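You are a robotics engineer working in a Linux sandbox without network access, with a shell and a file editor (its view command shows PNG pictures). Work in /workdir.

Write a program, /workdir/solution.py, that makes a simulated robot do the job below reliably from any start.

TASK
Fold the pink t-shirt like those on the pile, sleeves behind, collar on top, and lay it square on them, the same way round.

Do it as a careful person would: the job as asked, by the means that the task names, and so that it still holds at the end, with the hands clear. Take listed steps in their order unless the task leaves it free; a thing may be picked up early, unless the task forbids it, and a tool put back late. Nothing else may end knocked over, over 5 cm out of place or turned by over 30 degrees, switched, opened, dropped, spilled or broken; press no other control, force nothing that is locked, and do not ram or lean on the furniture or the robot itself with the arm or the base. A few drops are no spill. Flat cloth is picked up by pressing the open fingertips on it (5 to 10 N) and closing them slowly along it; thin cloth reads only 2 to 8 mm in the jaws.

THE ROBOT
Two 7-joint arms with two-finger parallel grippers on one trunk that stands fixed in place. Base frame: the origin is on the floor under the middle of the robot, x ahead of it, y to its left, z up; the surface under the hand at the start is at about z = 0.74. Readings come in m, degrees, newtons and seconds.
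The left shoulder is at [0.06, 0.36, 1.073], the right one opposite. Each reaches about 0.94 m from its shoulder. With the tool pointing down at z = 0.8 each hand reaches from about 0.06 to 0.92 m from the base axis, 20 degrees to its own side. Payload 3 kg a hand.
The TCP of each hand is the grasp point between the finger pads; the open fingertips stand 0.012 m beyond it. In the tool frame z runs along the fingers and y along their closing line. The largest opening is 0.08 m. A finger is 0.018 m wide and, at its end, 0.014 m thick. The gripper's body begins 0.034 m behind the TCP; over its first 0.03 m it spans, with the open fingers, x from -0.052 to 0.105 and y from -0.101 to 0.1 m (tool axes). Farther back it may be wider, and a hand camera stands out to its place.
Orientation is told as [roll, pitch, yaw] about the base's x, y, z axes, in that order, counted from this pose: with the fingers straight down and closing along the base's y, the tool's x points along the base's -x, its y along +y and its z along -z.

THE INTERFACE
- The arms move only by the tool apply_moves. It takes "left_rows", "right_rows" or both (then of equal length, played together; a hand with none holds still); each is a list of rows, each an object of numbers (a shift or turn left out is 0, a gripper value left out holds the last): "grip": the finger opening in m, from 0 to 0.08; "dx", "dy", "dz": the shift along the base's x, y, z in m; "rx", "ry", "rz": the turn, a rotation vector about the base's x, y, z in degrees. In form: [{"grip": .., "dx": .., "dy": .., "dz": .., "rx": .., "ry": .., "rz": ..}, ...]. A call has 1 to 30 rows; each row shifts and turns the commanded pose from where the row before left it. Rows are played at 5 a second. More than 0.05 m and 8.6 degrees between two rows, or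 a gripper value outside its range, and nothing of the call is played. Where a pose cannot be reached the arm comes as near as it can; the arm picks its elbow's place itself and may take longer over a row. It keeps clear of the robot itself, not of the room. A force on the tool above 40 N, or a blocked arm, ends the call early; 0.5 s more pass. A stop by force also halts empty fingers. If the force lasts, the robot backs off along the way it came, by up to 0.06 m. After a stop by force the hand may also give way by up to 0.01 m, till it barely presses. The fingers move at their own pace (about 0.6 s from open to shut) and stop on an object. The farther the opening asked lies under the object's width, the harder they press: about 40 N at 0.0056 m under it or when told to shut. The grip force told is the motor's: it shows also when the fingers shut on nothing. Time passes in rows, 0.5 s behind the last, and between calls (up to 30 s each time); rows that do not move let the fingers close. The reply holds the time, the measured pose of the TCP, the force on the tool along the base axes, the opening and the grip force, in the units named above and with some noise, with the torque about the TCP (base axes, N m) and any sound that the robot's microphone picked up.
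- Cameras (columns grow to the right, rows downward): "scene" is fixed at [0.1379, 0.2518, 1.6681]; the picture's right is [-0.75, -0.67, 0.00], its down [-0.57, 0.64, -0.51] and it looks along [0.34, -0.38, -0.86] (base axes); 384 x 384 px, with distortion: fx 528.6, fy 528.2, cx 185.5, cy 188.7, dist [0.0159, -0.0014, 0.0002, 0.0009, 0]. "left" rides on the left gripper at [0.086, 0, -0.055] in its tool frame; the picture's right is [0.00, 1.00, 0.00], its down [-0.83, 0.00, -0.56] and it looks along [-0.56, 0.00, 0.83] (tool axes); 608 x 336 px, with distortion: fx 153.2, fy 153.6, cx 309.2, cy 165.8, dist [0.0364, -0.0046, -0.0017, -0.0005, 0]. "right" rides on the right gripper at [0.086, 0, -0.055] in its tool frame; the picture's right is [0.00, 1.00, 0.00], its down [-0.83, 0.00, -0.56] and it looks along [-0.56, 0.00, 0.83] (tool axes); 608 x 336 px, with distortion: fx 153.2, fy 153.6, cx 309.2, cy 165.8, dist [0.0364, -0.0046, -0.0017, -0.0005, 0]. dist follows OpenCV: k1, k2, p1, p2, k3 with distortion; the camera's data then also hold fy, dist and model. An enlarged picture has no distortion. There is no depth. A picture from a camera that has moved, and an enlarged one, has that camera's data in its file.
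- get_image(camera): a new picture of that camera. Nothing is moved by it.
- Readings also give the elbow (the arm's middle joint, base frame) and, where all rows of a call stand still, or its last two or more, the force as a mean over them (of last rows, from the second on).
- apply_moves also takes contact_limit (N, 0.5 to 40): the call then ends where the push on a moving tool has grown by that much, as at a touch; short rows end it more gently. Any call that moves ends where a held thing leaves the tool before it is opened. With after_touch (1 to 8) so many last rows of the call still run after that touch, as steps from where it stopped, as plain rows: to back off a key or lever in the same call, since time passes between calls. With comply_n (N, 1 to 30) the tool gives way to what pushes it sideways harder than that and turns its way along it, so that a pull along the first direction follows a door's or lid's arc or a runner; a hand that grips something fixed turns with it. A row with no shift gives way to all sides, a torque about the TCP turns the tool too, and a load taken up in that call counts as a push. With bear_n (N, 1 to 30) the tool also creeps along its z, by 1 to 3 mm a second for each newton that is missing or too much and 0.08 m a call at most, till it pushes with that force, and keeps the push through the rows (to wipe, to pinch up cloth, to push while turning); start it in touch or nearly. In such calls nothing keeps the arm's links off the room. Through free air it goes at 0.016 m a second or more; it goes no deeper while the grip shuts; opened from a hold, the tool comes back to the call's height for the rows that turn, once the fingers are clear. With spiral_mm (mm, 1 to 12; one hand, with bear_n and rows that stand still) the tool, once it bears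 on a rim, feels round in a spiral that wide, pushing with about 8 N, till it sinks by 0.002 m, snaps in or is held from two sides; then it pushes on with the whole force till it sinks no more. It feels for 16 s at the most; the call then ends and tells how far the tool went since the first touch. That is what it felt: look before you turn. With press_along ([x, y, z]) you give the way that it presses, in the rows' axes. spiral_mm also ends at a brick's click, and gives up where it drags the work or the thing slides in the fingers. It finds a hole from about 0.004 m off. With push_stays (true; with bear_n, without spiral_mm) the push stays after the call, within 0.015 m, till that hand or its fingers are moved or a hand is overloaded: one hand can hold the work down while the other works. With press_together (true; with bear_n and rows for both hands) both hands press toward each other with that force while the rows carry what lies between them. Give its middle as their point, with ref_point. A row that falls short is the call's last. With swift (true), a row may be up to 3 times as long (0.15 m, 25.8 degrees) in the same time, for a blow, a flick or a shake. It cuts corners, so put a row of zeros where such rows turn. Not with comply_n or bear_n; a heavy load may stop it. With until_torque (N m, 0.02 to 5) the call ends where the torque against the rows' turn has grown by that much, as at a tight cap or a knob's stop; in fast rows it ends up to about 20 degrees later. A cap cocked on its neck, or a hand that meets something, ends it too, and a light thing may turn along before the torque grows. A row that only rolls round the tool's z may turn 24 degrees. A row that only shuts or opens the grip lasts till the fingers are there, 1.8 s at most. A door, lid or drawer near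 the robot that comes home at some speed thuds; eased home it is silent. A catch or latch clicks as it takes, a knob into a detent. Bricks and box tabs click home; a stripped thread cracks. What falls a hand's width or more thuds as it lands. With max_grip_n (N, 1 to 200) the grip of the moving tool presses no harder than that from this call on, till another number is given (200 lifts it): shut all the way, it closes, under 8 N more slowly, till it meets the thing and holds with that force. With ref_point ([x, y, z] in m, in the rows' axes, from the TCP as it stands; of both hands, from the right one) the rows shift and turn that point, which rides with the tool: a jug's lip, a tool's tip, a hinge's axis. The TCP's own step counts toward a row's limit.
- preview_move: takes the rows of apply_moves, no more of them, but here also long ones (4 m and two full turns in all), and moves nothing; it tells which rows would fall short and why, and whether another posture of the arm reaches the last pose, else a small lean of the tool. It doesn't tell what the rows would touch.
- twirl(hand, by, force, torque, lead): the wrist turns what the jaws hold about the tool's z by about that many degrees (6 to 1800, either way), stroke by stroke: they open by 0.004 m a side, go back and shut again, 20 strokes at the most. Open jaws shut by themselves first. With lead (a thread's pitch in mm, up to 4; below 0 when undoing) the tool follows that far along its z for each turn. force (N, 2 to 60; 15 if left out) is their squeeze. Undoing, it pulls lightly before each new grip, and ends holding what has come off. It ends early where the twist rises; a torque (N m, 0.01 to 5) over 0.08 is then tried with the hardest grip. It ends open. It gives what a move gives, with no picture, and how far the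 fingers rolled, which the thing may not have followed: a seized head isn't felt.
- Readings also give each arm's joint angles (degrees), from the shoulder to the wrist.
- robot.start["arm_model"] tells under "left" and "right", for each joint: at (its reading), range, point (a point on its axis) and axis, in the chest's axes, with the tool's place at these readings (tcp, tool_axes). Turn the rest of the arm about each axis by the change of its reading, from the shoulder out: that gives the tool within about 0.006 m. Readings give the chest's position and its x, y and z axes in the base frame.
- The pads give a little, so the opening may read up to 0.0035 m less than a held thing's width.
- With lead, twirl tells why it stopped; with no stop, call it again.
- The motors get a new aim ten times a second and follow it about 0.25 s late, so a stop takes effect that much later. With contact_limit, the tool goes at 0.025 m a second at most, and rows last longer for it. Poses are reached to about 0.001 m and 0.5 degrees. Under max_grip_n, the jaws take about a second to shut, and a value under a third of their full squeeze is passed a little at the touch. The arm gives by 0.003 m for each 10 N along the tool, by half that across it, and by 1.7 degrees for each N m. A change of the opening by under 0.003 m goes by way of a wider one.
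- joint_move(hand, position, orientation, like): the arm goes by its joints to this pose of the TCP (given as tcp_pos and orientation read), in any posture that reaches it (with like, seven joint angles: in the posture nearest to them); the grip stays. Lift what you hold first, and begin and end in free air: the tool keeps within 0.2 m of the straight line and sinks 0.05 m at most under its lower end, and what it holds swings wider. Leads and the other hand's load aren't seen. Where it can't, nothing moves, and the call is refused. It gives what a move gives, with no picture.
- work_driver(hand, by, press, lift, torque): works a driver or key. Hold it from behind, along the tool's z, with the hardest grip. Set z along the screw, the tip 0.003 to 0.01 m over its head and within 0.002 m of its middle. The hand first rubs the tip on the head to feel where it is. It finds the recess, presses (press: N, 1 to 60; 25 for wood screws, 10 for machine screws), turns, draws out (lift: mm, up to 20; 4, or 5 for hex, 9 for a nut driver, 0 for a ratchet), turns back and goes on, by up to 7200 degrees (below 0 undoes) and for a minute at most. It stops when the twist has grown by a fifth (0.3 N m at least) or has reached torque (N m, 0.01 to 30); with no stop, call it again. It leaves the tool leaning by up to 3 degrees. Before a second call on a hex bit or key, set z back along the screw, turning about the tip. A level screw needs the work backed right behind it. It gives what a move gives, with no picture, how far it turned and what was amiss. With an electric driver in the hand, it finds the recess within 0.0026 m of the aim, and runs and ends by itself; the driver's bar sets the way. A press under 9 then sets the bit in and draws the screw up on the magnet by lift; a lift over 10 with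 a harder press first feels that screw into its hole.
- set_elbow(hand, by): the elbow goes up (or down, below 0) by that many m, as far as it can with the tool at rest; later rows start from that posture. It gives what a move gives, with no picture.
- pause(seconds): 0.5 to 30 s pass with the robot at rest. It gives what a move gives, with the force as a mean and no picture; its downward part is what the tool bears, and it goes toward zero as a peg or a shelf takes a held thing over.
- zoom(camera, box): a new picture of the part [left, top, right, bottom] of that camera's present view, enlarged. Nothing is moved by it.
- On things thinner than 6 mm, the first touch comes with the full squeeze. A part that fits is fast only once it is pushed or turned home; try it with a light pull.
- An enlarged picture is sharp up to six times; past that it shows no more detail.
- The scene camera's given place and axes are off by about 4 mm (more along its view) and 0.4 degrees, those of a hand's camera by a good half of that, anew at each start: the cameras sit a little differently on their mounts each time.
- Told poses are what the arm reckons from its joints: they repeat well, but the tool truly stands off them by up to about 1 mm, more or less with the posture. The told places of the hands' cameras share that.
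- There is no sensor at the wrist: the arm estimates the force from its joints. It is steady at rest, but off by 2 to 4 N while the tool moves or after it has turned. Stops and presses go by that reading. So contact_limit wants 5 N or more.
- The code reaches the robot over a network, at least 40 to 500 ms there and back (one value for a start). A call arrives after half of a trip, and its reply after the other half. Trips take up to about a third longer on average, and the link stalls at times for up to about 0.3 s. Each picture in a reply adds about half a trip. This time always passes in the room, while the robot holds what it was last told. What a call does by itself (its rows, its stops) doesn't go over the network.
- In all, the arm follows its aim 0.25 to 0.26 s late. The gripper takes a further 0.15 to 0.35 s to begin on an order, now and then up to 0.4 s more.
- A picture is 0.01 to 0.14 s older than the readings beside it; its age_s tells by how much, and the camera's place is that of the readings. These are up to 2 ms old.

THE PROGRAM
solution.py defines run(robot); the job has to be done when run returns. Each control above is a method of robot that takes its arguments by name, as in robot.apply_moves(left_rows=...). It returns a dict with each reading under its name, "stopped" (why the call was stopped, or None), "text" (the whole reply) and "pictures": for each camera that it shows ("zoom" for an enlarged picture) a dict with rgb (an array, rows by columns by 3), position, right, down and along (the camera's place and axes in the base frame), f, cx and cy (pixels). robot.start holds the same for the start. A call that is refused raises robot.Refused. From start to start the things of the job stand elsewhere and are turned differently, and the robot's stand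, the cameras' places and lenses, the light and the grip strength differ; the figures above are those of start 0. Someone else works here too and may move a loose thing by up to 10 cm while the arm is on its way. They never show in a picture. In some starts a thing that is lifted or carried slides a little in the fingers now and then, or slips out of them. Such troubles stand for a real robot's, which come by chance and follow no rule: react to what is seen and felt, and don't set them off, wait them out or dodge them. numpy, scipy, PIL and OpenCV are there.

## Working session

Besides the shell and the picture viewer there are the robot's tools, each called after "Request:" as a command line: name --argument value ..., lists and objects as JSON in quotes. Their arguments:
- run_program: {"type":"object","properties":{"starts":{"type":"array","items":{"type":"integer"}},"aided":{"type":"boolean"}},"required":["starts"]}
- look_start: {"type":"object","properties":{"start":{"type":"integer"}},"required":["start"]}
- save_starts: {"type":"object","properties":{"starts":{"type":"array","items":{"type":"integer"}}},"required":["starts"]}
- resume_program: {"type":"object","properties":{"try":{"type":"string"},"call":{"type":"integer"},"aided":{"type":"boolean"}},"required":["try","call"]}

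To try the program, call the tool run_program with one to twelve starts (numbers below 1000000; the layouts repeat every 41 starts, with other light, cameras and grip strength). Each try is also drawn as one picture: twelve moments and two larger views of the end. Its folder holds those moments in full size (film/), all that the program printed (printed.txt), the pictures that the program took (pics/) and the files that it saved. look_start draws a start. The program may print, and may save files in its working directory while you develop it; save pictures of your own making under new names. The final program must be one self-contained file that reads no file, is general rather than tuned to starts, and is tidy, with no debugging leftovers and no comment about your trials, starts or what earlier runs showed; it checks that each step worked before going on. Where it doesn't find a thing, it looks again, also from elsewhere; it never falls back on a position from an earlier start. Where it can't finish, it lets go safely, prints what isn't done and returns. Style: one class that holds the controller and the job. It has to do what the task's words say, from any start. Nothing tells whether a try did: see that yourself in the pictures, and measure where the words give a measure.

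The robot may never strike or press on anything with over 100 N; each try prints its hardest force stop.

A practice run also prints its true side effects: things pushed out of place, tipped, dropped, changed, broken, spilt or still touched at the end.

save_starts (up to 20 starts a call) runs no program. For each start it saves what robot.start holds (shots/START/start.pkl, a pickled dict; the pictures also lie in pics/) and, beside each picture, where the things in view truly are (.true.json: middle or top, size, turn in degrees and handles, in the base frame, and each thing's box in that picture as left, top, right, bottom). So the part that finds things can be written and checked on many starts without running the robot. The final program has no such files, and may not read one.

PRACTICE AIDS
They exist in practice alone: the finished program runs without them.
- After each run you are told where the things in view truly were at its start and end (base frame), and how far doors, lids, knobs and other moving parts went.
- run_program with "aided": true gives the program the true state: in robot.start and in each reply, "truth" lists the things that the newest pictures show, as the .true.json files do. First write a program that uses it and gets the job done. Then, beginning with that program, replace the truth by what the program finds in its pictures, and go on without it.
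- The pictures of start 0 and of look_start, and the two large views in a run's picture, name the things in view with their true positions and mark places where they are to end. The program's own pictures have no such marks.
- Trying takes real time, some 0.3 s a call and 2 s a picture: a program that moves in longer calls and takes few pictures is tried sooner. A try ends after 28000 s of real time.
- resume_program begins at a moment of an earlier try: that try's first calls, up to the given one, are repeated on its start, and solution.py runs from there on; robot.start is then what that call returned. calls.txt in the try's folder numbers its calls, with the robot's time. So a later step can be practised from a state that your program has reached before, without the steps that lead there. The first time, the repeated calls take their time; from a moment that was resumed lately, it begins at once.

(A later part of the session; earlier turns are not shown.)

View /workdir/m.png

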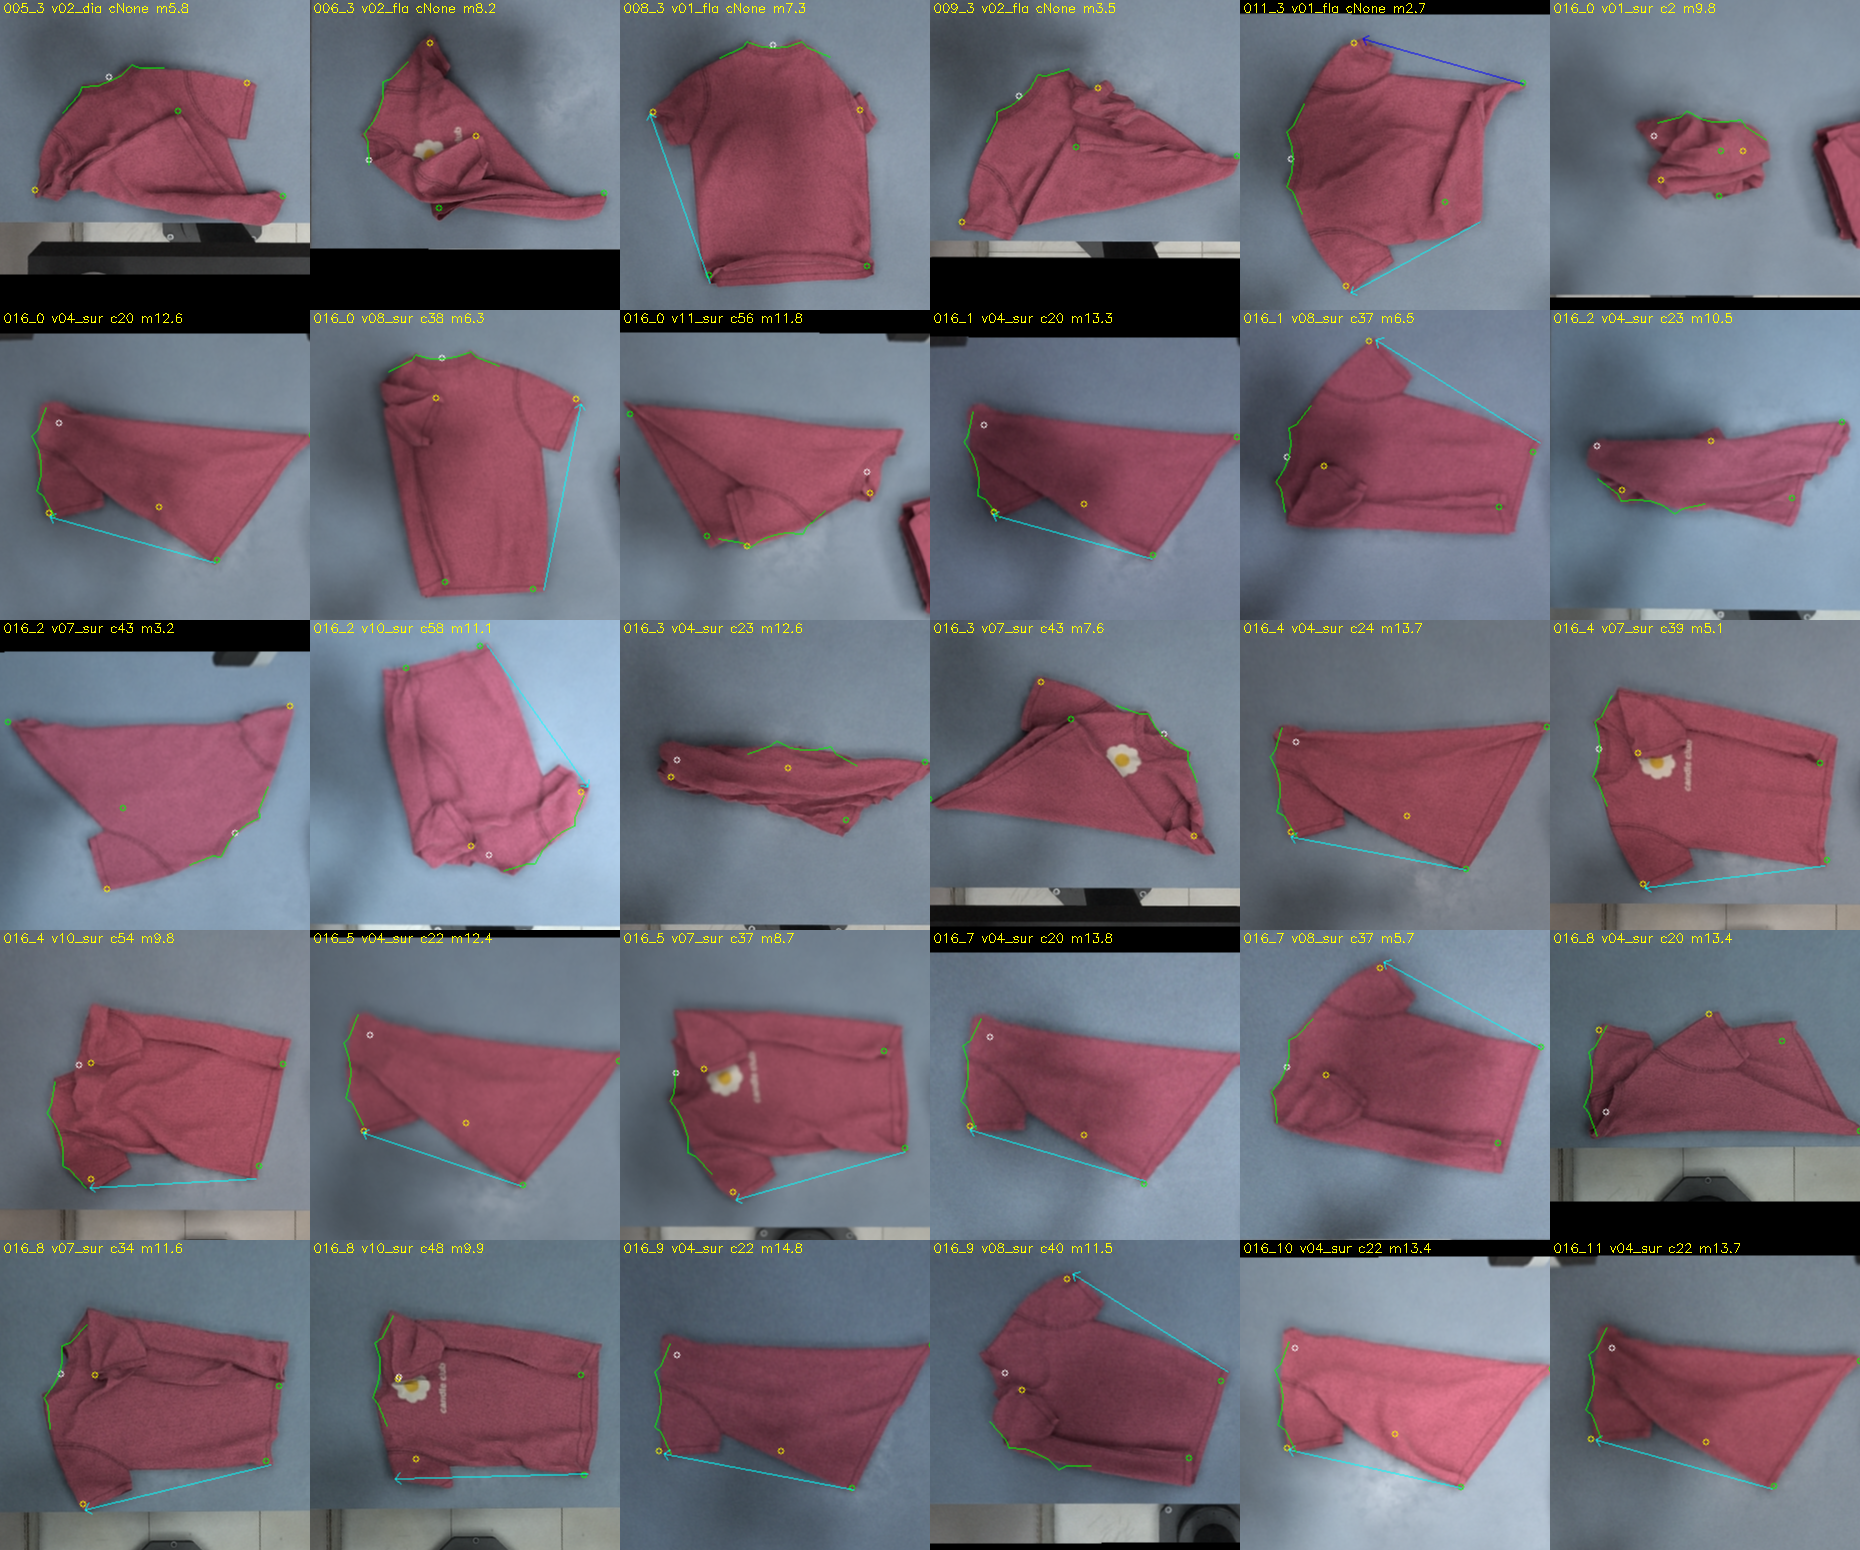

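```bash
cd /workdir && ls && wc -l src/*.py && cat src/core.py | sed -n 1,420p
```

```text
dev
m.png
m2.png
pics
runs
shots
solution.py
src
start0
  749 src/core.py
   36 src/dev.py
   29 src/j1.py
  814 total
"""Spread a crumpled t-shirt, fold it and lay it on the pile of folded ones.

Places and directions in the table's plane are complex numbers, x + iy, in the base frame.
"""
from collections import namedtuple

import cv2
import numpy as np
from scipy import ndimage, optimize
from scipy.spatial.transform import Rotation

LEFT, RIGHT = HANDS = ("left", "right")
SIDE = {LEFT: 1, RIGHT: -1}
SHOULDER = {LEFT: 0.06 + 0.36j, RIGHT: 0.06 - 0.36j}
SHOULDER_Z = 1.073
ARM_LENGTH = 0.695                  # from the shoulder to the wrist, nearly stretched

TABLE_Z = 0.74
TABLE_SIZE = 0.70 + 1.24j
TOUCH_Z = TABLE_Z + 0.0125          # TCP height with the fingertips on the bare table
CLOTH_Z = TABLE_Z + 0.004
PILE_Z = TABLE_Z + 0.06
PILE_HALF = 0.122 + 0.1075j         # half length and half width of a folded shirt
PILE_FLOWER = -0.009 + 0.006j       # its printed flower, seen from its middle
FOLDED_WIDTH, FOLDED_LENGTH = 0.208, 0.238
# Half of the shirt's top edge, from the collar's middle outward: up the shirt + i across it.
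NECKLINE = np.array([0, 0.002 + 0.025j, 0.012 + 0.055j, 0.066j, -0.02 + 0.11j])

CELL = 0.002
GRID = np.arange(0.1, 1.2, CELL)[:, None] + 1j * np.arange(-0.8, 0.8, CELL)
CLEAR_VIEW = (114, 0, 504, 214)     # the part of a hand camera's picture above the fingers
WHOLE_VIEW = (0, 0, 608, 336)

# tilt points the way the fingers lean, and its length is the angle in radians.
Aim = namedtuple("Aim", "at z yaw tilt grip", defaults=(0j, None))
# Both hands, span apart; angle is the direction from the right hand to the left one.
# The left hand is higher by slant.
Bar = namedtuple("Bar", "at z angle span slant tilt", defaults=(0.0, 0j))
Frame = namedtuple("Frame", "at axis")
Sight = namedtuple("Sight", "points outline flower")
# One side of the shirt lying free: its hem corner, its sleeve's tip, and the ways up it and out from it.
Flank = namedtuple("Flank", "hem sleeve up out")


class Setback(Exception):
    """A step did not work out."""


def heading(angle):
    return np.exp(1j * np.radians(angle))


def bearing(vector, around=0.0, period=360.0):
    """The direction in degrees, counted so that it lies nearest to `around`."""
    return (np.angle(vector, deg=True) - around + period / 2) % period - period / 2 + around


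def unit(vector):
    return vector / np.maximum(abs(vector), 1e-9)


def least(*values):
    return np.min(np.broadcast_arrays(*values), axis=0)


class ShirtFolder:
    def __init__(self, robot):
        self.robot = robot
        self.state = robot.start
        self.table = None           # near right corner
        self.pile = None            # Frame; the axis points to the collar
        self.twist = 0.0            # yaw of the hands against the line between them

    # ------------------------------------------------------------------ moving

    @staticmethod
    def rotation(yaw, tilt):
        return Rotation.from_rotvec([tilt.imag, -tilt.real, 0]) * Rotation.from_euler("z", yaw, degrees=True)

    @staticmethod
    def spare_reach(hand, at, z, tilt):
        """How much farther the arm could stretch in this pose."""
        flat, up = np.sin(abs(tilt)) * unit(tilt), -np.cos(abs(tilt))
        out, rise = at - 0.207 * flat - SHOULDER[hand], z - 0.207 * up - SHOULDER_Z
        along = (out * np.conj(flat)).real + rise * up
        across = np.sqrt(np.maximum(abs(out) ** 2 + rise ** 2 - along ** 2, 0))
        return ARM_LENGTH - np.hypot(along, across - 0.088)

    @staticmethod
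    def wrist_bend(distance, z, lean):
        """The wrist's angle in degrees (0 is straight) for a TCP this far out; -90 if the elbow would jam."""
        wrist = distance + 1j * (z - SHOULDER_Z) + (0.207j - 0.088) * np.exp(1j * lean)
        forearm = np.arccos(np.minimum((abs(wrist) ** 2 + 0.0476) / (0.7856 * abs(wrist)), 1))
        return np.where(abs(wrist) > 0.23, np.degrees(np.angle(wrist) - forearm - lean) + 78, -90)

    def within_reach(self, hand, aim):
        """The aim with its lean changed just enough to get there with the wrist still bent."""
        out = aim.at - SHOULDER[hand]
        changes = np.radians(np.arange(-90, 90, 0.5))
        tilts = aim.tilt + unit(out) * changes
        bend = self.wrist_bend(abs(out), aim.z, (tilts / unit(out)).real)
        fault = np.maximum(-bend, 0) + 1000 * np.maximum(-self.spare_reach(hand, aim.at, aim.z, tilts), 0)
        return aim._replace(tilt=tilts[np.argmin(fault + abs(changes))])

    def leaning(self, hand, at, z, yaw, tilt):
        """An Aim with as much of this tilt as the arm takes with its elbow upright and its wrist at ease."""
        out = at - SHOULDER[hand]
        leans = (tilt / unit(out)).real - np.radians(np.arange(60))
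        at_ease = self.wrist_bend(abs(out), z, leans) > 10
        return Aim(at, z, yaw, leans[np.argmax(at_ease)] * unit(out))

    def pose(self, hand):
        x, y, z = self.state[hand + "_tcp_pos"]
        turn = Rotation.from_euler("xyz", self.state[hand + "_orientation"], degrees=True)
        fingers = turn.apply([0, 0, -1])
        tilt = unit(complex(*fingers[:2])) * np.arccos(min(-fingers[2], 1))
        ahead = (self.rotation(0, tilt).inv() * turn).apply([1, 0, 0])
        return Aim(complex(x, y), z, bearing(complex(*ahead[:2]), -80 * SIDE[hand]), tilt)

    def steps(self, hand, start, goal, count):
        """Shifts and turns that lead from one aim to the next in so many rows."""
        aims = [start] + [
            self.within_reach(hand, Aim(*(a + (b - a) * k / count for a, b in zip(start[:4], goal[:4]))))
            for k in range(1, count + 1)]
        turns = [self.rotation(aim.yaw, aim.tilt) for aim in aims]
        return np.hstack([np.diff([[aim.at.real, aim.at.imag, aim.z] for aim in aims], axis=0),
                          [(b * a.inv()).as_rotvec(degrees=True) for a, b in zip(turns, turns[1:])]])

    def rows(self, ways, speed):
        last = {hand: self.pose(hand) for hand in HANDS if any(hand in way for way in ways)}
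        rows = {hand + "_rows": [] for hand in last}
        for way in ways:
            goal = {hand: self.within_reach(hand, way.get(hand, last[hand])) for hand in last}
            count = 1
            while True:
                steps = {hand: self.steps(hand, last[hand], goal[hand], count) for hand in last}
                sizes = np.linalg.norm(np.vstack(list(steps.values())).reshape(-1, 2, 3), axis=2)
                excess = (sizes / [way.get("speed", speed) / 5, 8.5]).max()
                if excess <= 1:
                    break
                if count > 200:
                    raise Setback("a pose is out of reach")
                count = int(np.ceil(count * excess))
            for hand in last:
                grip = {} if goal[hand].grip is None else {"grip": goal[hand].grip}
                rows[hand + "_rows"] += [dict(zip(("dx", "dy", "dz", "rx", "ry", "rz"), step), **grip)
                                         for step in steps[hand].tolist()]
            last = goal
        return rows

    def play(self, rows, **options):
        """Run the rows. True if they ended at a touch that was asked for."""
        for first in range(0, max(map(len, rows.values())), 30):
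            part = {name: all_rows[first:first + 30] for name, all_rows in rows.items()}
            self.state = self.robot.apply_moves(**part, **options)
            stopped = self.state["stopped"]
            if stopped and "contact_limit" in options and "force" in stopped:
                return True
            if stopped or "out of reach" in self.state["text"]:
                raise Setback(stopped or "a pose was out of reach")
        return False

    def move(self, *ways, speed=0.245, **options):
        """Go through the ways, each a dict from hand to Aim, maybe with a speed of its own."""
        return self.play(self.rows(ways, speed), **options)

    def nudge(self, hands, *rows, **options):
        return self.play({hand + "_rows": list(rows) for hand in hands}, **options)

    def unwind(self):
        """Bring an arm whose elbow or wrist has wandered off back to its upright posture."""
        for hand in HANDS:
            joints = self.state[hand + "_joint angles"]
            if abs(joints[2]) > 32 or abs(joints[4]) > 70:
                aim = self.pose(hand)
                swing = -bearing(aim.at - SHOULDER[hand])
                self.state = self.robot.joint_move(
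                    hand=hand, position=self.state[hand + "_tcp_pos"], orientation=self.state[hand + "_orientation"],
                    like=[swing, 10, 0, 90, 0, 90, aim.yaw + swing])

    def bar(self):
        left, right = self.pose(LEFT), self.pose(RIGHT)
        return Bar((left.at + right.at) / 2, (left.z + right.z) / 2, bearing(left.at - right.at, 90),
                   abs(left.at - right.at), left.z - right.z)

    def on_bar(self, bar):
        return {hand: self.leaning(hand, bar.at + side * bar.span / 2 * heading(bar.angle),
                                   bar.z + side * bar.slant / 2, bar.angle - 90 - 90 * side + self.twist, bar.tilt)
                for hand, side in SIDE.items()}

    def carry(self, *bars, **options):
        """Move both hands as one through the bars."""
        ways, last = [], self.bar()
        for bar in bars:
            count = int(abs(bar.angle - last.angle) / 25) + 1
            ways += [self.on_bar(Bar(*(a + (b - a) * k / count for a, b in zip(last, bar))))
                     for k in range(1, count + 1)]
            last = bar
        return self.move(*ways, **options)

    # ------------------------------------------------------------------ seeing

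    @staticmethod
    def sample(picture, places, z):
        """Red, green and blue at these places of a level plane; NaN outside the picture."""
        rays = np.stack([places.real, places.imag, np.full(places.shape, z)], -1) - picture["position"]
        depth = np.maximum(rays @ picture["along"], 0.01)
        column, row = ((rays @ picture[axis] / depth * picture["f"] + picture[middle]).astype("f4")
                       for axis, middle in (("right", "cx"), ("down", "cy")))
        colours = cv2.remap(picture["rgb"].astype("f4") + 1, column, row, cv2.INTER_LINEAR,
                            borderValue=(np.nan,) * 3)
        return np.moveaxis(colours, -1, 0)

    @staticmethod
    def cells(places):
        """The places as (column, row) of GRID."""
        offset = (np.asarray(places) - GRID[0, 0]) / CELL
        return np.stack([offset.imag, offset.real], -1).round().astype("i4")

    @staticmethod
    def flowers(red, green, blue):
        """Where the yellow hearts of printed flowers are."""
        yellow = (blue < 0.66 * green) & (green > 0.7 * red) & (red > 0.95 * green)
        labels, count = ndimage.label(ndimage.binary_opening(yellow))
        sizes = np.bincount(labels.ravel()) * CELL ** 2
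        return [GRID[labels == k].mean() for k in range(1, count + 1) if 1e-4 < sizes[k] < 1.2e-3]

    def photograph(self, hand, box=CLEAR_VIEW):
        return self.robot.zoom(camera=hand, box=list(box))["pictures"]["zoom"]

    def find_table(self, pictures):
        """The near right corner of the table-sized rectangle that holds the most blue."""
        votes = np.zeros(GRID.shape)
        for picture in pictures:
            red, green, blue = self.sample(picture, GRID, TABLE_Z)
            tint = (green + blue) / (2 * red)
            usual = np.nanpercentile(tint[abs(GRID - 0.62) < 0.28], 75)
            votes += (tint > 0.93 * usual).astype(float) - ((tint < 0.91 * usual) & (tint > 0.62 * usual))
        size = self.cells(GRID[0, 0] + TABLE_SIZE)
        score = cv2.matchTemplate(votes.astype("f4"), np.ones(size[::-1], "f4"), cv2.TM_CCORR)
        return GRID[np.unravel_index(np.argmax(score), score.shape)]

    def match_folded(self, picture, flower, z):
        """How well a folded shirt fits round this flower, and its Frame."""
        steps = np.arange(-0.14, 0.141, 0.004)
        local = (steps[:, None] + 1j * steps).ravel()
        pattern = ((abs(local.real) > 0.114) | (abs(local.imag) > 0.1)) * 0.5
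        from_flower = local - PILE_FLOWER
        pattern[(abs(from_flower.real + 0.066) < 0.007) & (abs(from_flower.imag) < 0.05)] = 1.5
        used = abs(from_flower) > 0.045
        axes = heading(np.arange(0, 360.0))
        red, green, _ = self.sample(picture, flower + axes[:, None] * from_flower[used], z)
        paleness = np.nan_to_num(np.clip(green / red, 0.55, 0.8), nan=0.68)
        pattern = pattern[used] - pattern[used].mean()
        score = paleness @ pattern / (paleness.std(axis=1) * pattern.std() * pattern.size + 1e-9)
        axis = axes[np.argmax(score)]
        return score.max(), Frame(flower - PILE_FLOWER * axis, axis)

    def find_pile(self, picture):
        matches = [self.match_folded(picture, flower, PILE_Z)
                   for flower in self.flowers(*self.sample(picture, GRID, PILE_Z))]
        score, frame = max(matches, key=lambda match: match[0], default=(0, None))
        return frame if score > 0.55 else None

    def find_shirt(self, picture):
        """The largest pink thing beside the pile."""
        red, green, blue = self.sample(picture, GRID, CLOTH_Z)
        corners = self.pile.at + self.pile.axis * self.rectangle(PILE_HALF + 0.01 + 0.01j)
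        eye, eye_z = complex(*picture["position"][:2]), picture["position"][2]
        shadow = np.r_[corners, eye + (corners - eye) * (eye_z - CLOTH_Z) / (eye_z - PILE_Z)]
        pink = ((red > 1.3 * green + 4) & (blue > 0.9 * green) & (red > blue)).astype("u1")
        cv2.fillConvexPoly(pink, cv2.convexHull(self.cells(shadow)), 0)
        pink = cv2.morphologyEx(pink, cv2.MORPH_CLOSE, np.ones((3, 3)))
        pink = cv2.morphologyEx(pink, cv2.MORPH_OPEN, np.ones((3, 3)))
        contours = cv2.findContours(pink, cv2.RETR_EXTERNAL, cv2.CHAIN_APPROX_NONE)[0]
        contour = max(contours, key=cv2.contourArea, default=None)
        if contour is None or cv2.contourArea(contour) * CELL ** 2 < 0.006:
            return None
        mask = cv2.fillPoly(np.zeros_like(pink), [contour], 1) > 0
        flowers = [at for at in self.flowers(red, green, blue) if mask[tuple(self.cells(at)[::-1])]]
        ring = ndimage.uniform_filter1d(GRID[contour[:, 0, 1], contour[:, 0, 0]], 3, mode="wrap")
        if (np.conj(ring) * np.roll(ring, -1)).imag.sum() < 0:
            ring = ring[::-1]
        run = np.cumsum(abs(ring - np.roll(ring, 1)))
        outline = np.interp(np.arange(run[0], run[-1], CELL), run, ring)
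        return Sight(GRID[mask], outline, flowers[0] if flowers else None)

    @staticmethod
    def fit_line(points):
        """The Frame of the line through the points, from first to last, and how far they stray from it."""
        middle = points.mean()
        axis = heading(bearing(((points - middle) ** 2).sum(), 2 * bearing(points[-1] - points[0])) / 2)
        return Frame(middle, axis), ((points - middle) / axis).imag.std()

    def find_flanks(self, sight):
        """Every square corner with straight edges from which one edge leads to a sleeve, the likeliest first."""
        found = []
        for sense in (1, -1):
            ring = sight.outline[::sense]
            bend = sense * bearing((np.roll(ring, -18) - ring) / (ring - np.roll(ring, 18)))
            for index in np.flatnonzero((bend > 50) & (bend == ndimage.maximum_filter1d(bend, 31, mode="wrap"))):
                path = np.resize(np.roll(ring, -index), max(len(ring), 270))
                side, side_stray = self.fit_line(path[10:105])
                hem, hem_stray = self.fit_line(path[:-75:-1][10:])
                out = -1j * sense * side.axis
                along, across = ((path[:270] - path[0]) / side.axis).real, ((path[:270] - side.at) / out).real
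                tip = 130 + np.argmax((across + 0.3 * along)[130:])
                misfit = np.array([side_stray / 0.007, hem_stray / 0.007,
                                   (sense * bearing(hem.axis / side.axis) - 88) / 32,
                                   (across[tip] - 0.095) / 0.06, (along[tip] - 0.34) / 0.07,
                                   (np.roll(bend, -index)[tip % len(ring)] - 90) / 50,
                                   across[105:tip].min() / 0.03, across[105] / 0.025])
                if abs(misfit).max() < 1:
                    found.append(((misfit ** 2).sum(), Flank(path[0], path[tip], side.axis, out)))
        return [flank for _, flank in sorted(found, key=lambda entry: entry[0])]

    @staticmethod
    def find_collar(sight):
        """The Frame of the stretch of outline most like the collar between its shoulders, and its misfit."""
        edge = np.r_[NECKLINE[:0:-1].conj(), NECKLINE]
        run = np.r_[0, np.cumsum(abs(np.diff(edge)))]
        model = np.interp(np.linspace(0, run[-1], round(run[-1] / CELL)), run, edge)
        ring = sight.outline
        stretches = ring[(np.arange(len(ring))[:, None] + np.arange(len(model))) % len(ring)]
        middles, centred = stretches.mean(axis=1, keepdims=True), model - model.mean()
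        axes = unit((stretches - middles) @ centred.conj())[:, None]
        errors = ((stretches - middles) / axes - centred)
        misfit = np.sqrt((abs(errors) ** 2).mean(axis=1) + 4 * (abs(errors[:, 8:] - errors[:, :-8]) ** 2).mean(axis=1))
        best = np.argmin(misfit)
        return Frame(middles[best, 0] - model.mean() * axes[best, 0], axes[best, 0]), misfit[best]

    @staticmethod
    def rectangle(half):
        return np.array([half, -half.conjugate(), -half, half.conjugate()])

    def viewpoint(self, y):
        """A pose from which a hand's camera sees the table's whole depth around this y."""
        near = 0.3 if self.table is None else self.table.real
        pitch = np.interp(near, [0.22, 0.42], [19, 4])
        return Aim(0.57 + 1j * y, 1.27, 0.0, -np.radians(pitch) + 0j, 0.08)

    def survey(self):
        """Look down with both empty hands, note where the pile is and return the shirt's Sight."""
        for shift in (0, -0.12, 0.12):
            over_pile = np.clip(-0.3 if self.pile is None else self.pile.at.imag, -0.42, -0.28)
            self.move({LEFT: self.viewpoint(0.17 + shift), RIGHT: self.viewpoint(over_pile + shift)})
            self.unwind()
            pictures = [self.photograph(hand) for hand in HANDS]
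            if self.table is None:
                self.table = self.find_table(pictures)
            pile = self.find_pile(pictures[1]) or self.find_pile(pictures[0])
            self.pile = pile or self.pile
            sight = self.find_shirt(pictures[0]) if self.pile else None
            if sight:
                return sight
        raise Setback("the shirt or the pile is not to be seen")

    # ------------------------------------------------------------------ room to work

    def off_pile(self, places):
        local = (places - self.pile.at) / self.pile.axis
        along, across = abs(local.real) - PILE_HALF.real, abs(local.imag) - PILE_HALF.imag
        return np.hypot(np.maximum(along, 0), np.maximum(across, 0)) + np.minimum(np.maximum(along, across), 0)

    def off_walls(self, places):
        gap = self.table + TABLE_SIZE - places
        return np.minimum(gap.real, gap.imag)

    def cloth_room(self, places):
        """How far cloth at these places stays from the pile and the table's edges."""
        inside = places - self.table
        return least(inside.real, inside.imag, self.off_walls(places) - 0.03, self.off_pile(places) - 0.03)

    def hand_room(self, hand, at, z, yaw):
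        """How far the gripper stays from the walls, the pile and the robot's own body."""
        room = least(abs(at - SHOULDER[hand]) - 0.345, at.real - 0.27, self.off_walls(at + 0.04j) - 0.13)
        if z < PILE_Z:
            for corner in (0.04 + 0.102j, 0.04 - 0.102j, -0.04 + 0.102j, -0.04 - 0.102j, 0.052,
                           -0.105 + 0.05j, -0.105 - 0.05j, -0.105):
                room = np.minimum(room, self.off_pile(at + corner * heading(yaw)) - 0.012)
        return room

    def free_room(self, hand, at, z, yaw):
        """The room for a pose in which the hand may lean outward, the more the higher it is."""
        lean = np.radians(np.interp(z - TABLE_Z, [0.02, 0.1, 0.3], [15, 40, 60]))
        spare = self.spare_reach(hand, at, z, lean * unit(at - SHOULDER[hand]))
        return np.minimum(self.hand_room(hand, at, z, yaw), spare)

    def pinch_room(self, hand, at, yaw, upright=False):
        """The room for a pinch, and the lean it takes; both fingertips have to stay level."""
        leans = np.radians([0] if upright else [0, -8, 8, -16, 16, -24]).reshape(-1, *[1] * np.ndim(at * yaw))
        spare = self.spare_reach(hand, at, TOUCH_Z, leans * heading(yaw))
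        lean = leans.ravel()[np.argmax(np.minimum(spare, 0), axis=0)]
        return np.minimum(self.hand_room(hand, at, TOUCH_Z, yaw), spare.max(axis=0)), lean * heading(yaw)

    @staticmethod
    def arms_room(line):
        """Positive where the arms keep clear of each other with this line from right hand to left."""
        allowed = np.interp(abs(line), [0.16, 0.3], [70, 92])
        return np.minimum((allowed - abs(bearing(line, 80) - 80)) * 0.002, abs(line) - 0.12)

    def pair_room(self, left, right, closing=None, upright=False):
        """The room for pinching two places at once, closing across their line unless told otherwise."""
        angle = bearing(left - right, 90)
        if closing is not None:
            angle = bearing(1j * closing, angle, 180)
        return least(self.pinch_room(LEFT, left, angle - 180, upright)[0],
                     self.pinch_room(RIGHT, right, angle, upright)[0], self.arms_room(left - right))

    def either_room(self, one, other, closing=None):
        return np.maximum(self.pair_room(one, other, closing), self.pair_room(other, one, closing))

    # ------------------------------------------------------------------ handling cloth

    def set_down_fingers(self, places, yaws, opening):
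        """Bring the open fingertips down on the cloth. True if they met it above the table."""
        aims = {}
        for hand, at in places.items():
            tilt = self.pinch_room(hand, at, yaws[hand])[1]
            aims[hand] = Aim(at, TOUCH_Z + 0.0008 + 0.007 * abs(tilt), yaws[hand], tilt, opening)
```

```bash
cd /workdir && sed -n 420,1000p src/core.py
```

```text
            aims[hand] = Aim(at, TOUCH_Z + 0.0008 + 0.007 * abs(tilt), yaws[hand], tilt, opening)
        above = [{hand: aim._replace(z=aim.z + height) for hand, aim in aims.items()} for height in (0.11, 0.03, 0.02)]
        self.move(*above)
        return self.move(aims, contact_limit=7)

    def pinch(self, places, yaws, opening=0.04):
        if self.set_down_fingers(places, yaws, opening):
            self.nudge(places, {}, {}, {}, {"grip": 0.0}, bear_n=6)
        else:
            self.nudge(places, {"grip": 0.0})
        missed = [hand for hand in places if not self.holds(hand)]
        if missed:
            self.nudge(missed, {"dz": 0.015}, {"grip": opening + 0.01}, {"dz": -0.013})
            self.nudge(missed, {}, {}, {}, {"grip": 0.0}, bear_n=7)
        self.check_hold(places)

    def holds(self, hand):
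        return self.state[hand + "_opening"] > 0.0006

    def check_hold(self, hands=HANDS):
        if not all(self.holds(hand) for hand in hands):
            raise Setback("the fingers hold no cloth")

    def pinch_pair(self, one, other, closing=None, opening=0.04):
        """Pinch two places, each with the hand that suits it. True if the left hand has the first."""
        in_order = self.pair_room(one, other, closing) >= self.pair_room(other, one, closing)
        left, right = (one, other) if in_order else (other, one)
        angle = bearing(left - right, 90)
        yaw = angle if closing is None else bearing(1j * closing, angle, 180)
        self.twist = yaw - angle
        self.pinch({LEFT: left, RIGHT: right}, {LEFT: yaw - 180, RIGHT: yaw}, opening)
        return in_order

    def let_go(self, away, hands=HANDS):
        """Open a little, slip off the cloth in this direction and rise."""
        self.nudge(hands, {"grip": 0.016})
        now = {hand: self.pose(hand) for hand in hands}
        self.move({hand: aim._replace(at=aim.at + 0.026 * away, z=aim.z + 0.007) for hand, aim in now.items()}
                  | {"speed": 0.08},
                  {hand: Aim(aim.at + 0.026 * away, aim.z + 0.09, aim.yaw, aim.tilt, 0.03) for hand, aim in now.items()})

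    @staticmethod
    def grasp_place(sight, corner, radius=0.028):
        """A place just inside the outline, next to this corner."""
        tip = sight.outline[np.argmin(abs(sight.outline - corner))]
        return sight.points[abs(sight.points - tip) < radius].mean()

    def shake(self, hands, direction=0j, rise=0.0):
        out = {"dx": direction.real, "dy": direction.imag, "dz": rise}
        back = {key: -value for key, value in out.items()}
        self.nudge(hands, *[out, back] * 3, {}, swift=True)

    # ------------------------------------------------------------------ spreading the shirt

    def middle(self):
        """A place over the free part of the table that both hands reach with ease."""
        return complex(np.clip(self.table.real + 0.17, 0.5, 0.6), max(self.pile.at.imag + 0.38, 0.1))

    def draw_out(self, sight):
        """Hang the shirt from one tip, trail it on the table and take its lowest tip as well."""
        tips = sight.outline[::3]
        outward = unit(tips - np.array([sight.points[abs(sight.points - tip) < 0.05].mean() for tip in tips]))
        places, yaws = tips - 0.014 * outward, bearing(1j * outward, -70, 180)
        room = self.pinch_room(LEFT, places, yaws)[0]
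        best = np.argmax(abs(tips - sight.points.mean()) - 10 * (room < 0))
        if room[best] < 0:
            raise Setback("the shirt is out of reach")
        self.pinch({LEFT: places[best]}, {LEFT: yaws[best]})
        middle = self.middle()
        end = complex(middle.real, min(middle.imag + 0.27, (self.table + TABLE_SIZE).imag - 0.175))
        self.move({LEFT: self.pose(LEFT)._replace(z=TABLE_Z + 0.25)}, {LEFT: Aim(middle, TABLE_Z + 0.66, -90)})
        self.after_lift()
        self.move({LEFT: Aim(end - 0.34j, TABLE_Z + 0.58, -90)}, {LEFT: Aim(end, TABLE_Z + 0.24, -90)}, speed=0.2)
        self.check_hold([LEFT])
        trail = self.find_shirt(self.photograph(RIGHT))
        if trail is None:
            raise Setback("the trailing shirt is not to be seen")
        behind = trail.outline[trail.outline.imag < end.imag]
        tip = behind[np.argmax(abs(behind - end))]
        place = self.grasp_place(trail, tip)
        yaws = bearing(place - tip, 90, 180) + np.array([0, -30, 30, -60, 60, -90])
        fits = self.pinch_room(RIGHT, place, yaws)[0] > 0
        if not fits.any():
            raise Setback("the shirt's lowest tip is out of reach")
        self.pinch({RIGHT: place}, {RIGHT: yaws[np.argmax(fits)]})
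        self.twist = 0.0

    def lift_taut(self, depth, longest, slant=0.0, feel=True):
        """Raise the held shirt till it hangs free and draw the hands apart till its edge is taut."""
        start = self.bar()
        span = np.sqrt(start.span ** 2 + start.slant ** 2 - slant ** 2) - 0.005
        at = self.middle() + 1j * min(self.off_walls(self.middle() + 0.5j * longest) - 0.175, 0)
        bar = Bar(at, TABLE_Z + depth + 0.08, np.clip(start.angle, 50, 110), span, slant)
        self.nudge(HANDS, {"dz": 0.03}, {"dz": 0.045})
        if feel:
            self.carry(bar)
            self.check_hold()
            self.carry(bar._replace(span=max(longest, span + 0.01)), contact_limit=5)
            self.note("taut", span, self.bar().span)
            longest = self.bar().span - 0.03
        bar = bar._replace(span=longest)
        self.carry(bar)
        self.after_taut(bar)
        self.check_hold()
        return bar

    def plan_lay(self, bar, shape, pairs, sides=(1, -1)):
        """Where to lay the hanging shirt down: the hands' last Bar and the way they drag it.

        shape and pairs (to be pinched next) are told along that bar and back from it.
        """
        depth = shape.imag.max()
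        x, y, angle, side = (part.ravel() for part in np.meshgrid(
            np.arange(0.28, 0.92, 0.02), np.arange(-0.15, 0.5, 0.025), np.arange(0, 171, 7.5), sides))
        at, along = x + 1j * y, heading(angle)
        drag = side * 1j * along

        def laid(point):
            return at + point.real * along - point.imag * drag

        hands = least(self.arms_room(bar.span * along), *(
            self.free_room(hand, laid(SIDE[hand] * bar.span / 2 + 1j * back),
                           TABLE_Z + max(back, 0.025) + max(SIDE[hand] * bar.slant, 0), angle - 90 - 90 * SIDE[hand])
            for hand in HANDS for back in (0 if bar.slant else -0.025, depth / 2, depth + 0.02)))
        cloth = least(*(self.cloth_room(laid(point)) for point in shape))
        score = 8 * np.minimum(hands, 0) + np.minimum(hands, 0.02) + 2 * np.minimum(cloth, 0.03)
        for one, other in pairs:
            score += 0.6 * np.minimum(self.either_room(laid(one), laid(other)), 0.04)
        score -= 0.05 * abs(laid(shape.mean()) - self.middle()) + 2e-4 * abs(angle - 80)
        best = np.argmax(score)
        self.note("lay", at[best], angle[best], side[best], hands[best], cloth[best])
        return bar._replace(at=at[best], z=TOUCH_Z + 0.013 + abs(bar.slant) / 2, angle=angle[best]), drag[best]

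    def lay(self, end, drag, start, stop=0.0):
        """Lower the shirt on a slope so that it trails out flat; start and stop count back from the end."""
        ways = sorted({start, stop} | {back for back in (0.1, 0.04) if stop < back < start}, reverse=True)
        self.carry(*(end._replace(at=end.at - back * drag,
                                  z=end.z + np.interp(back, [0, 0.04, 0.1, 0.4, 1], [0, 0.015, 0.07, 0.4, 1]),
                                  tilt=-drag * np.radians(np.interp(back, [0.04, 0.1, 0.4], [25, 15, 0])))
                     for back in ways), speed=0.2)
        self.check_hold()

    def turn_over(self, hinges, radii, outward, start_angles, rest):
        """Swing the held edge over the hinge line, bring it down `rest` above the table and let go."""
        ways = []
        for share in np.linspace(0, 1, 8)[1:]:
            way = {}
            for hand in HANDS:
                angle = np.radians(start_angles[hand] + (180 - start_angles[hand]) * share)
                way[hand] = self.leaning(hand, hinges[hand] + outward * radii[hand] * np.cos(angle),
                                         TOUCH_Z + rest * angle / np.pi + 0.78 * radii[hand] * np.sin(angle),
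                                         self.pose(hand).yaw, outward * np.radians(25) * max(2 * share - 1, 0))
            ways.append(way)
        self.move(*ways, speed=0.16)
        self.check_hold()
        self.let_go(-outward)

    def open_out(self, sight):
        """Take the shirt by two far ends and lay it down, which leaves it doubled over at most once."""
        self.draw_out(sight)
        bar = self.lift_taut(0.37, 0.58)
        shape = np.array([-bar.span / 2, bar.span / 2, 0.25 + 0.25j, -0.1 + 0.33j, 0.1 + 0.33j, -0.25 + 0.2j])
        end, drag = self.plan_lay(bar, shape, [(0.26 + 0.22j, -0.1 + 0.27j)], [-1])
        self.lay(end, drag, 0.37)
        self.let_go(drag)

    def lay_by_side(self, sight, flank):
        """Hang the shirt from a hem corner and the sleeve above it, lay it face down and fold that side in."""
        hem, sleeve = self.grasp_place(sight, flank.hem), self.grasp_place(sight, flank.sleeve)
        collar = -1 if self.pinch_pair(hem, sleeve) else 1
        upper, lower = HANDS[::collar]
        # Dragging the held edge away from the body keeps the upper face up; the other way turns it over.
        side = np.sign((flank.out / (collar * (sleeve - hem))).imag) * (1 if sight.flower is None else -1)
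        bar = self.lift_taut(0.46, self.hs[0], collar * self.hs[1], False)
        shape = np.array([-0.18, 0.29, 0.31, 0.17, -0.18]) * collar + 1j * np.array([0.05, 0.05, 0.21, 0.41, 0.33])
        pairs = [(shape[3] - 0.02j, shape[4] - 0.015j), (shape[0], shape[0] + 0.2j)]
        for attempt in range(2):
            end, drag = self.plan_lay(bar, shape, pairs, [side])
            self.lay(end, drag, 0.43, 0.07)
            flowers = self.flowers(*self.sample(self.photograph(upper, WHOLE_VIEW), GRID, CLOTH_Z))
            if attempt or not any(abs(at - self.pose(upper).at + 0.09 * drag) < 0.1 for at in flowers):
                break
            self.note("face up")
            side = -side
            self.carry(end._replace(at=end.at - 0.2 * drag, z=bar.z - 0.2), bar)
        self.lay(end, drag, 0.04)
        hinges = {hand: self.pose(hand).at - 0.05 * drag for hand in HANDS}
        self.turn_over(hinges, {upper: 0.125, lower: 0.048}, drag, {upper: 65, lower: 20}, 0.015)

    # ------------------------------------------------------------------ folding

    def make_room(self, sight, presses, need):
        """Slide the shirt under both hands if need(move) finds no room where it lies. True if it was slid."""
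        if need(lambda place: place) > 0:
            return False
        middle = sight.points.mean()
        steps = np.arange(-0.2, 0.201, 0.02)
        x, y, turn = (part.ravel() for part in np.meshgrid(steps, steps, np.arange(-90, 91, 7.5)))
        shift = x + 1j * y

        def moved(place, share=1.0, pick=slice(None)):
            return middle + share * shift[pick] + (place - middle) * heading(share * turn[pick])

        rim = cv2.approxPolyDP(cv2.convexHull(self.cells(sight.outline)), 4, True)[:, 0]
        rim = GRID[rim[:, 1], rim[:, 0]]
        cloth = least(*(self.cloth_room(moved(place)) for place in rim),
                      *(self.cloth_room(moved(place, 0.5)) + 0.02 for place in rim))
        gain = 3 * np.minimum(need(moved), 0.025) + 2 * np.minimum(cloth, 0.01) - 0.1 * abs(shift) - 3e-4 * abs(turn)
        plans = []
        for left, right in [order for pair in presses for order in (pair, pair[::-1])]:
            hands = least(*(self.pair_room(moved(left, share), moved(right, share), upright=True)
                            for share in (0, 0.5, 1)))
            pick = np.argmax(gain - 10 * (hands < 0))
            if hands[pick] >= 0:
                plans.append((gain[pick], pick, {LEFT: left, RIGHT: right}))
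        if not plans:
            raise Setback("the shirt lies where the hands cannot slide it")
        _, pick, places = max(plans, key=lambda plan: plan[0])
        self.note("slide", shift[pick], turn[pick], need(moved)[pick], cloth[pick])
        angle = bearing(places[LEFT] - places[RIGHT], 90)
        self.set_down_fingers(places, {LEFT: angle - 180, RIGHT: angle}, 0.08)
        self.nudge(HANDS, {}, {}, {}, bear_n=5)
        down = {hand: self.pose(hand) for hand in HANDS}
        self.move(*({hand: aim._replace(at=moved(aim.at, share, pick), yaw=aim.yaw + share * turn[pick])
                     for hand, aim in down.items()} for share in (0.25, 0.5, 0.75, 1)), speed=0.12, bear_n=5)
        self.nudge(HANDS, {"dz": 0.03}, {"dz": 0.045})
        return True

    def measure_half_done(self, sight, flank):
        """For a shirt with one side folded in: the Frame of that fold at the hem, and its measures."""
        along, across = ((sight.outline - flank.hem) / flank.up).real, ((sight.outline - flank.hem) / flank.out).real
        edge = (across < -0.15) & (along > 0.05) & (along < 0.38)
        if edge.sum() < 100:
            return None
        line, stray = self.fit_line(sight.outline[edge][np.argsort(along[edge])])
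        out = flank.out * line.axis / flank.up
        collar, misfit = self.find_collar(sight)
        length = ((collar.at - flank.hem) / line.axis).real
        width = [((place - line.at) / out).real for place in (flank.hem, flank.hem + 0.2 * flank.up, flank.sleeve, collar.at)]
        self.note("half done", stray, misfit, length, np.array(width), float(bearing(collar.axis / line.axis)))
        return line, out, width[3]

    def fold_second_side(self, sight, flank, line, out, width):
        """Fold the free side in so that a strip of this width is left. False if it had to be slid first."""
        places = [self.grasp_place(sight, corner) for corner in (flank.hem, flank.sleeve)]
        radii = [((place - line.at) / out).real - width + 0.003 for place in places]
        ends = [place - 2 * radius * out for place, radius in zip(places, radii)]

        def need(moved):
            closing = moved(out) - moved(0j)
            return np.minimum(self.either_room(*map(moved, places), closing),
                              self.either_room(*map(moved, ends), closing) + 0.02)

        spine = line.at + 0.09 * out
        if self.make_room(sight, [(spine + a * line.axis, spine + b * line.axis)
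                                  for a, b in ((-0.14, 0.15), (-0.14, 0.05), (-0.04, 0.15))], need):
            return False
        order = 1 if self.pinch_pair(*places, out) else -1
        radii = dict(zip(HANDS, radii[::order]))
        hinges = {hand: self.pose(hand).at - radii[hand] * out for hand in HANDS}
        self.turn_over(hinges, radii, out, dict.fromkeys(HANDS, 0), 0.015)
        return True

    def fit_box(self, sight, axis):
        """Frame and size of the rectangle round a folded shirt whose sides run roughly along the axis."""
        local = (sight.outline - sight.points.mean()) / axis
        beside = abs(local.real) < np.ptp(local.real) / 2 - 0.045
        sides = [local[beside & (sign * local.imag > 0)] for sign in (1, -1)]
        axis *= unit(sum(self.fit_line(side[np.argsort(side.real)])[0].axis for side in sides))
        local = sight.outline / axis
        low, high = (complex(*np.percentile([local.real, local.imag], share, axis=1)) for share in (2, 98))
        return Frame((low + high) / 2 * axis, axis), high - low

    def fold_across(self, sight, strip, size):
        """Fold the strip's hem up to its collar. False if it had to be slid first."""
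        hem = strip.at - (size.real / 2 - 0.016) * strip.axis
        local = (sight.points - hem) / strip.axis
        near_hem = local[local.real < 0.03]
        places = []
        for across in (near_hem.imag.max() - 0.014, near_hem.imag.min() + 0.014):
            lowest = local.real[abs(local.imag - across) < 0.005].min()
            places.append(hem + complex(lowest + 0.016, across) * strip.axis)
        hinge = strip.at + (size.real / 2 - FOLDED_LENGTH + 0.004) * strip.axis
        radii = [((hinge - place) / strip.axis).real - 0.006 for place in places]
        ends = [place + 2 * radius * strip.axis for place, radius in zip(places, radii)]

        def need(moved):
            rooms = []
            for left, right in ((0, 1), (1, 0)):
                rooms.append(least(self.pair_room(moved(places[left]), moved(places[right])),
                                   *(self.free_room(hand, moved(ends[k] + 0.02 * strip.axis), TABLE_Z + 0.035,
                                                    bearing(moved(places[1 - k]) - moved(places[k])))
                                     for hand, k in ((LEFT, left), (RIGHT, right)))))
            return np.maximum(*rooms)

        if self.make_room(sight, [(strip.at + a * strip.axis, strip.at + b * strip.axis)
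                                  for a, b in ((-0.15, 0.15), (-0.15, 0.05), (-0.05, 0.15))], need):
            return False
        order = 1 if self.pinch_pair(*places, opening=0.046) else -1
        radii = dict(zip(HANDS, radii[::order]))
        hinges = {hand: self.pose(hand).at + radii[hand] * strip.axis for hand in HANDS}
        self.turn_over(hinges, radii, -strip.axis, dict.fromkeys(HANDS, 0), 0.02)
        return True

    # ------------------------------------------------------------------ stacking

    def stack(self, packet, size):
        """Pick the face-down packet up by its fold and lay it over onto the pile, collar first."""
        hand = RIGHT
        place = packet.at - (size.real / 2 - 0.014) * packet.axis
        goal = self.pile.at - (size.real / 2 - 0.014) * self.pile.axis
        turn = bearing(-self.pile.axis / packet.axis)
        yaws = bearing(self.pile.axis) + np.array([90, -90])
        yaw = yaws[np.argmin(abs(yaws - turn / 2 + 45 * SIDE[hand]))]
        self.pinch({hand: place}, {hand: yaw - turn}, 0.05)
        top = PILE_Z + size.real + 0.04
        self.move({hand: Aim(packet.at, TABLE_Z + 0.8 * size.real, yaw - turn)},
                  {hand: Aim(packet.at, top, yaw - turn)}, speed=0.15)
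        self.check_hold([hand])
        self.move({hand: Aim(goal + (size.real + 0.035) * self.pile.axis, top, yaw)}, speed=0.15)
        self.check_hold([hand])
        self.hanging()
        slope = [(size.real + 0.035, size.real - 0.01, 0), (size.real - 0.01, size.real - 0.025, 0),
                 (0.08, 0.075, 15), (0.03, 0.038, 25), (0, 0.026, 25)]
        self.move(*({hand: self.leaning(hand, goal + back * self.pile.axis, PILE_Z + height, yaw,
                                        np.radians(lean) * self.pile.axis)} for back, height, lean in slope), speed=0.1)
        self.let_go(-self.pile.axis, [hand])

    def note(self, *a):
        pass
```

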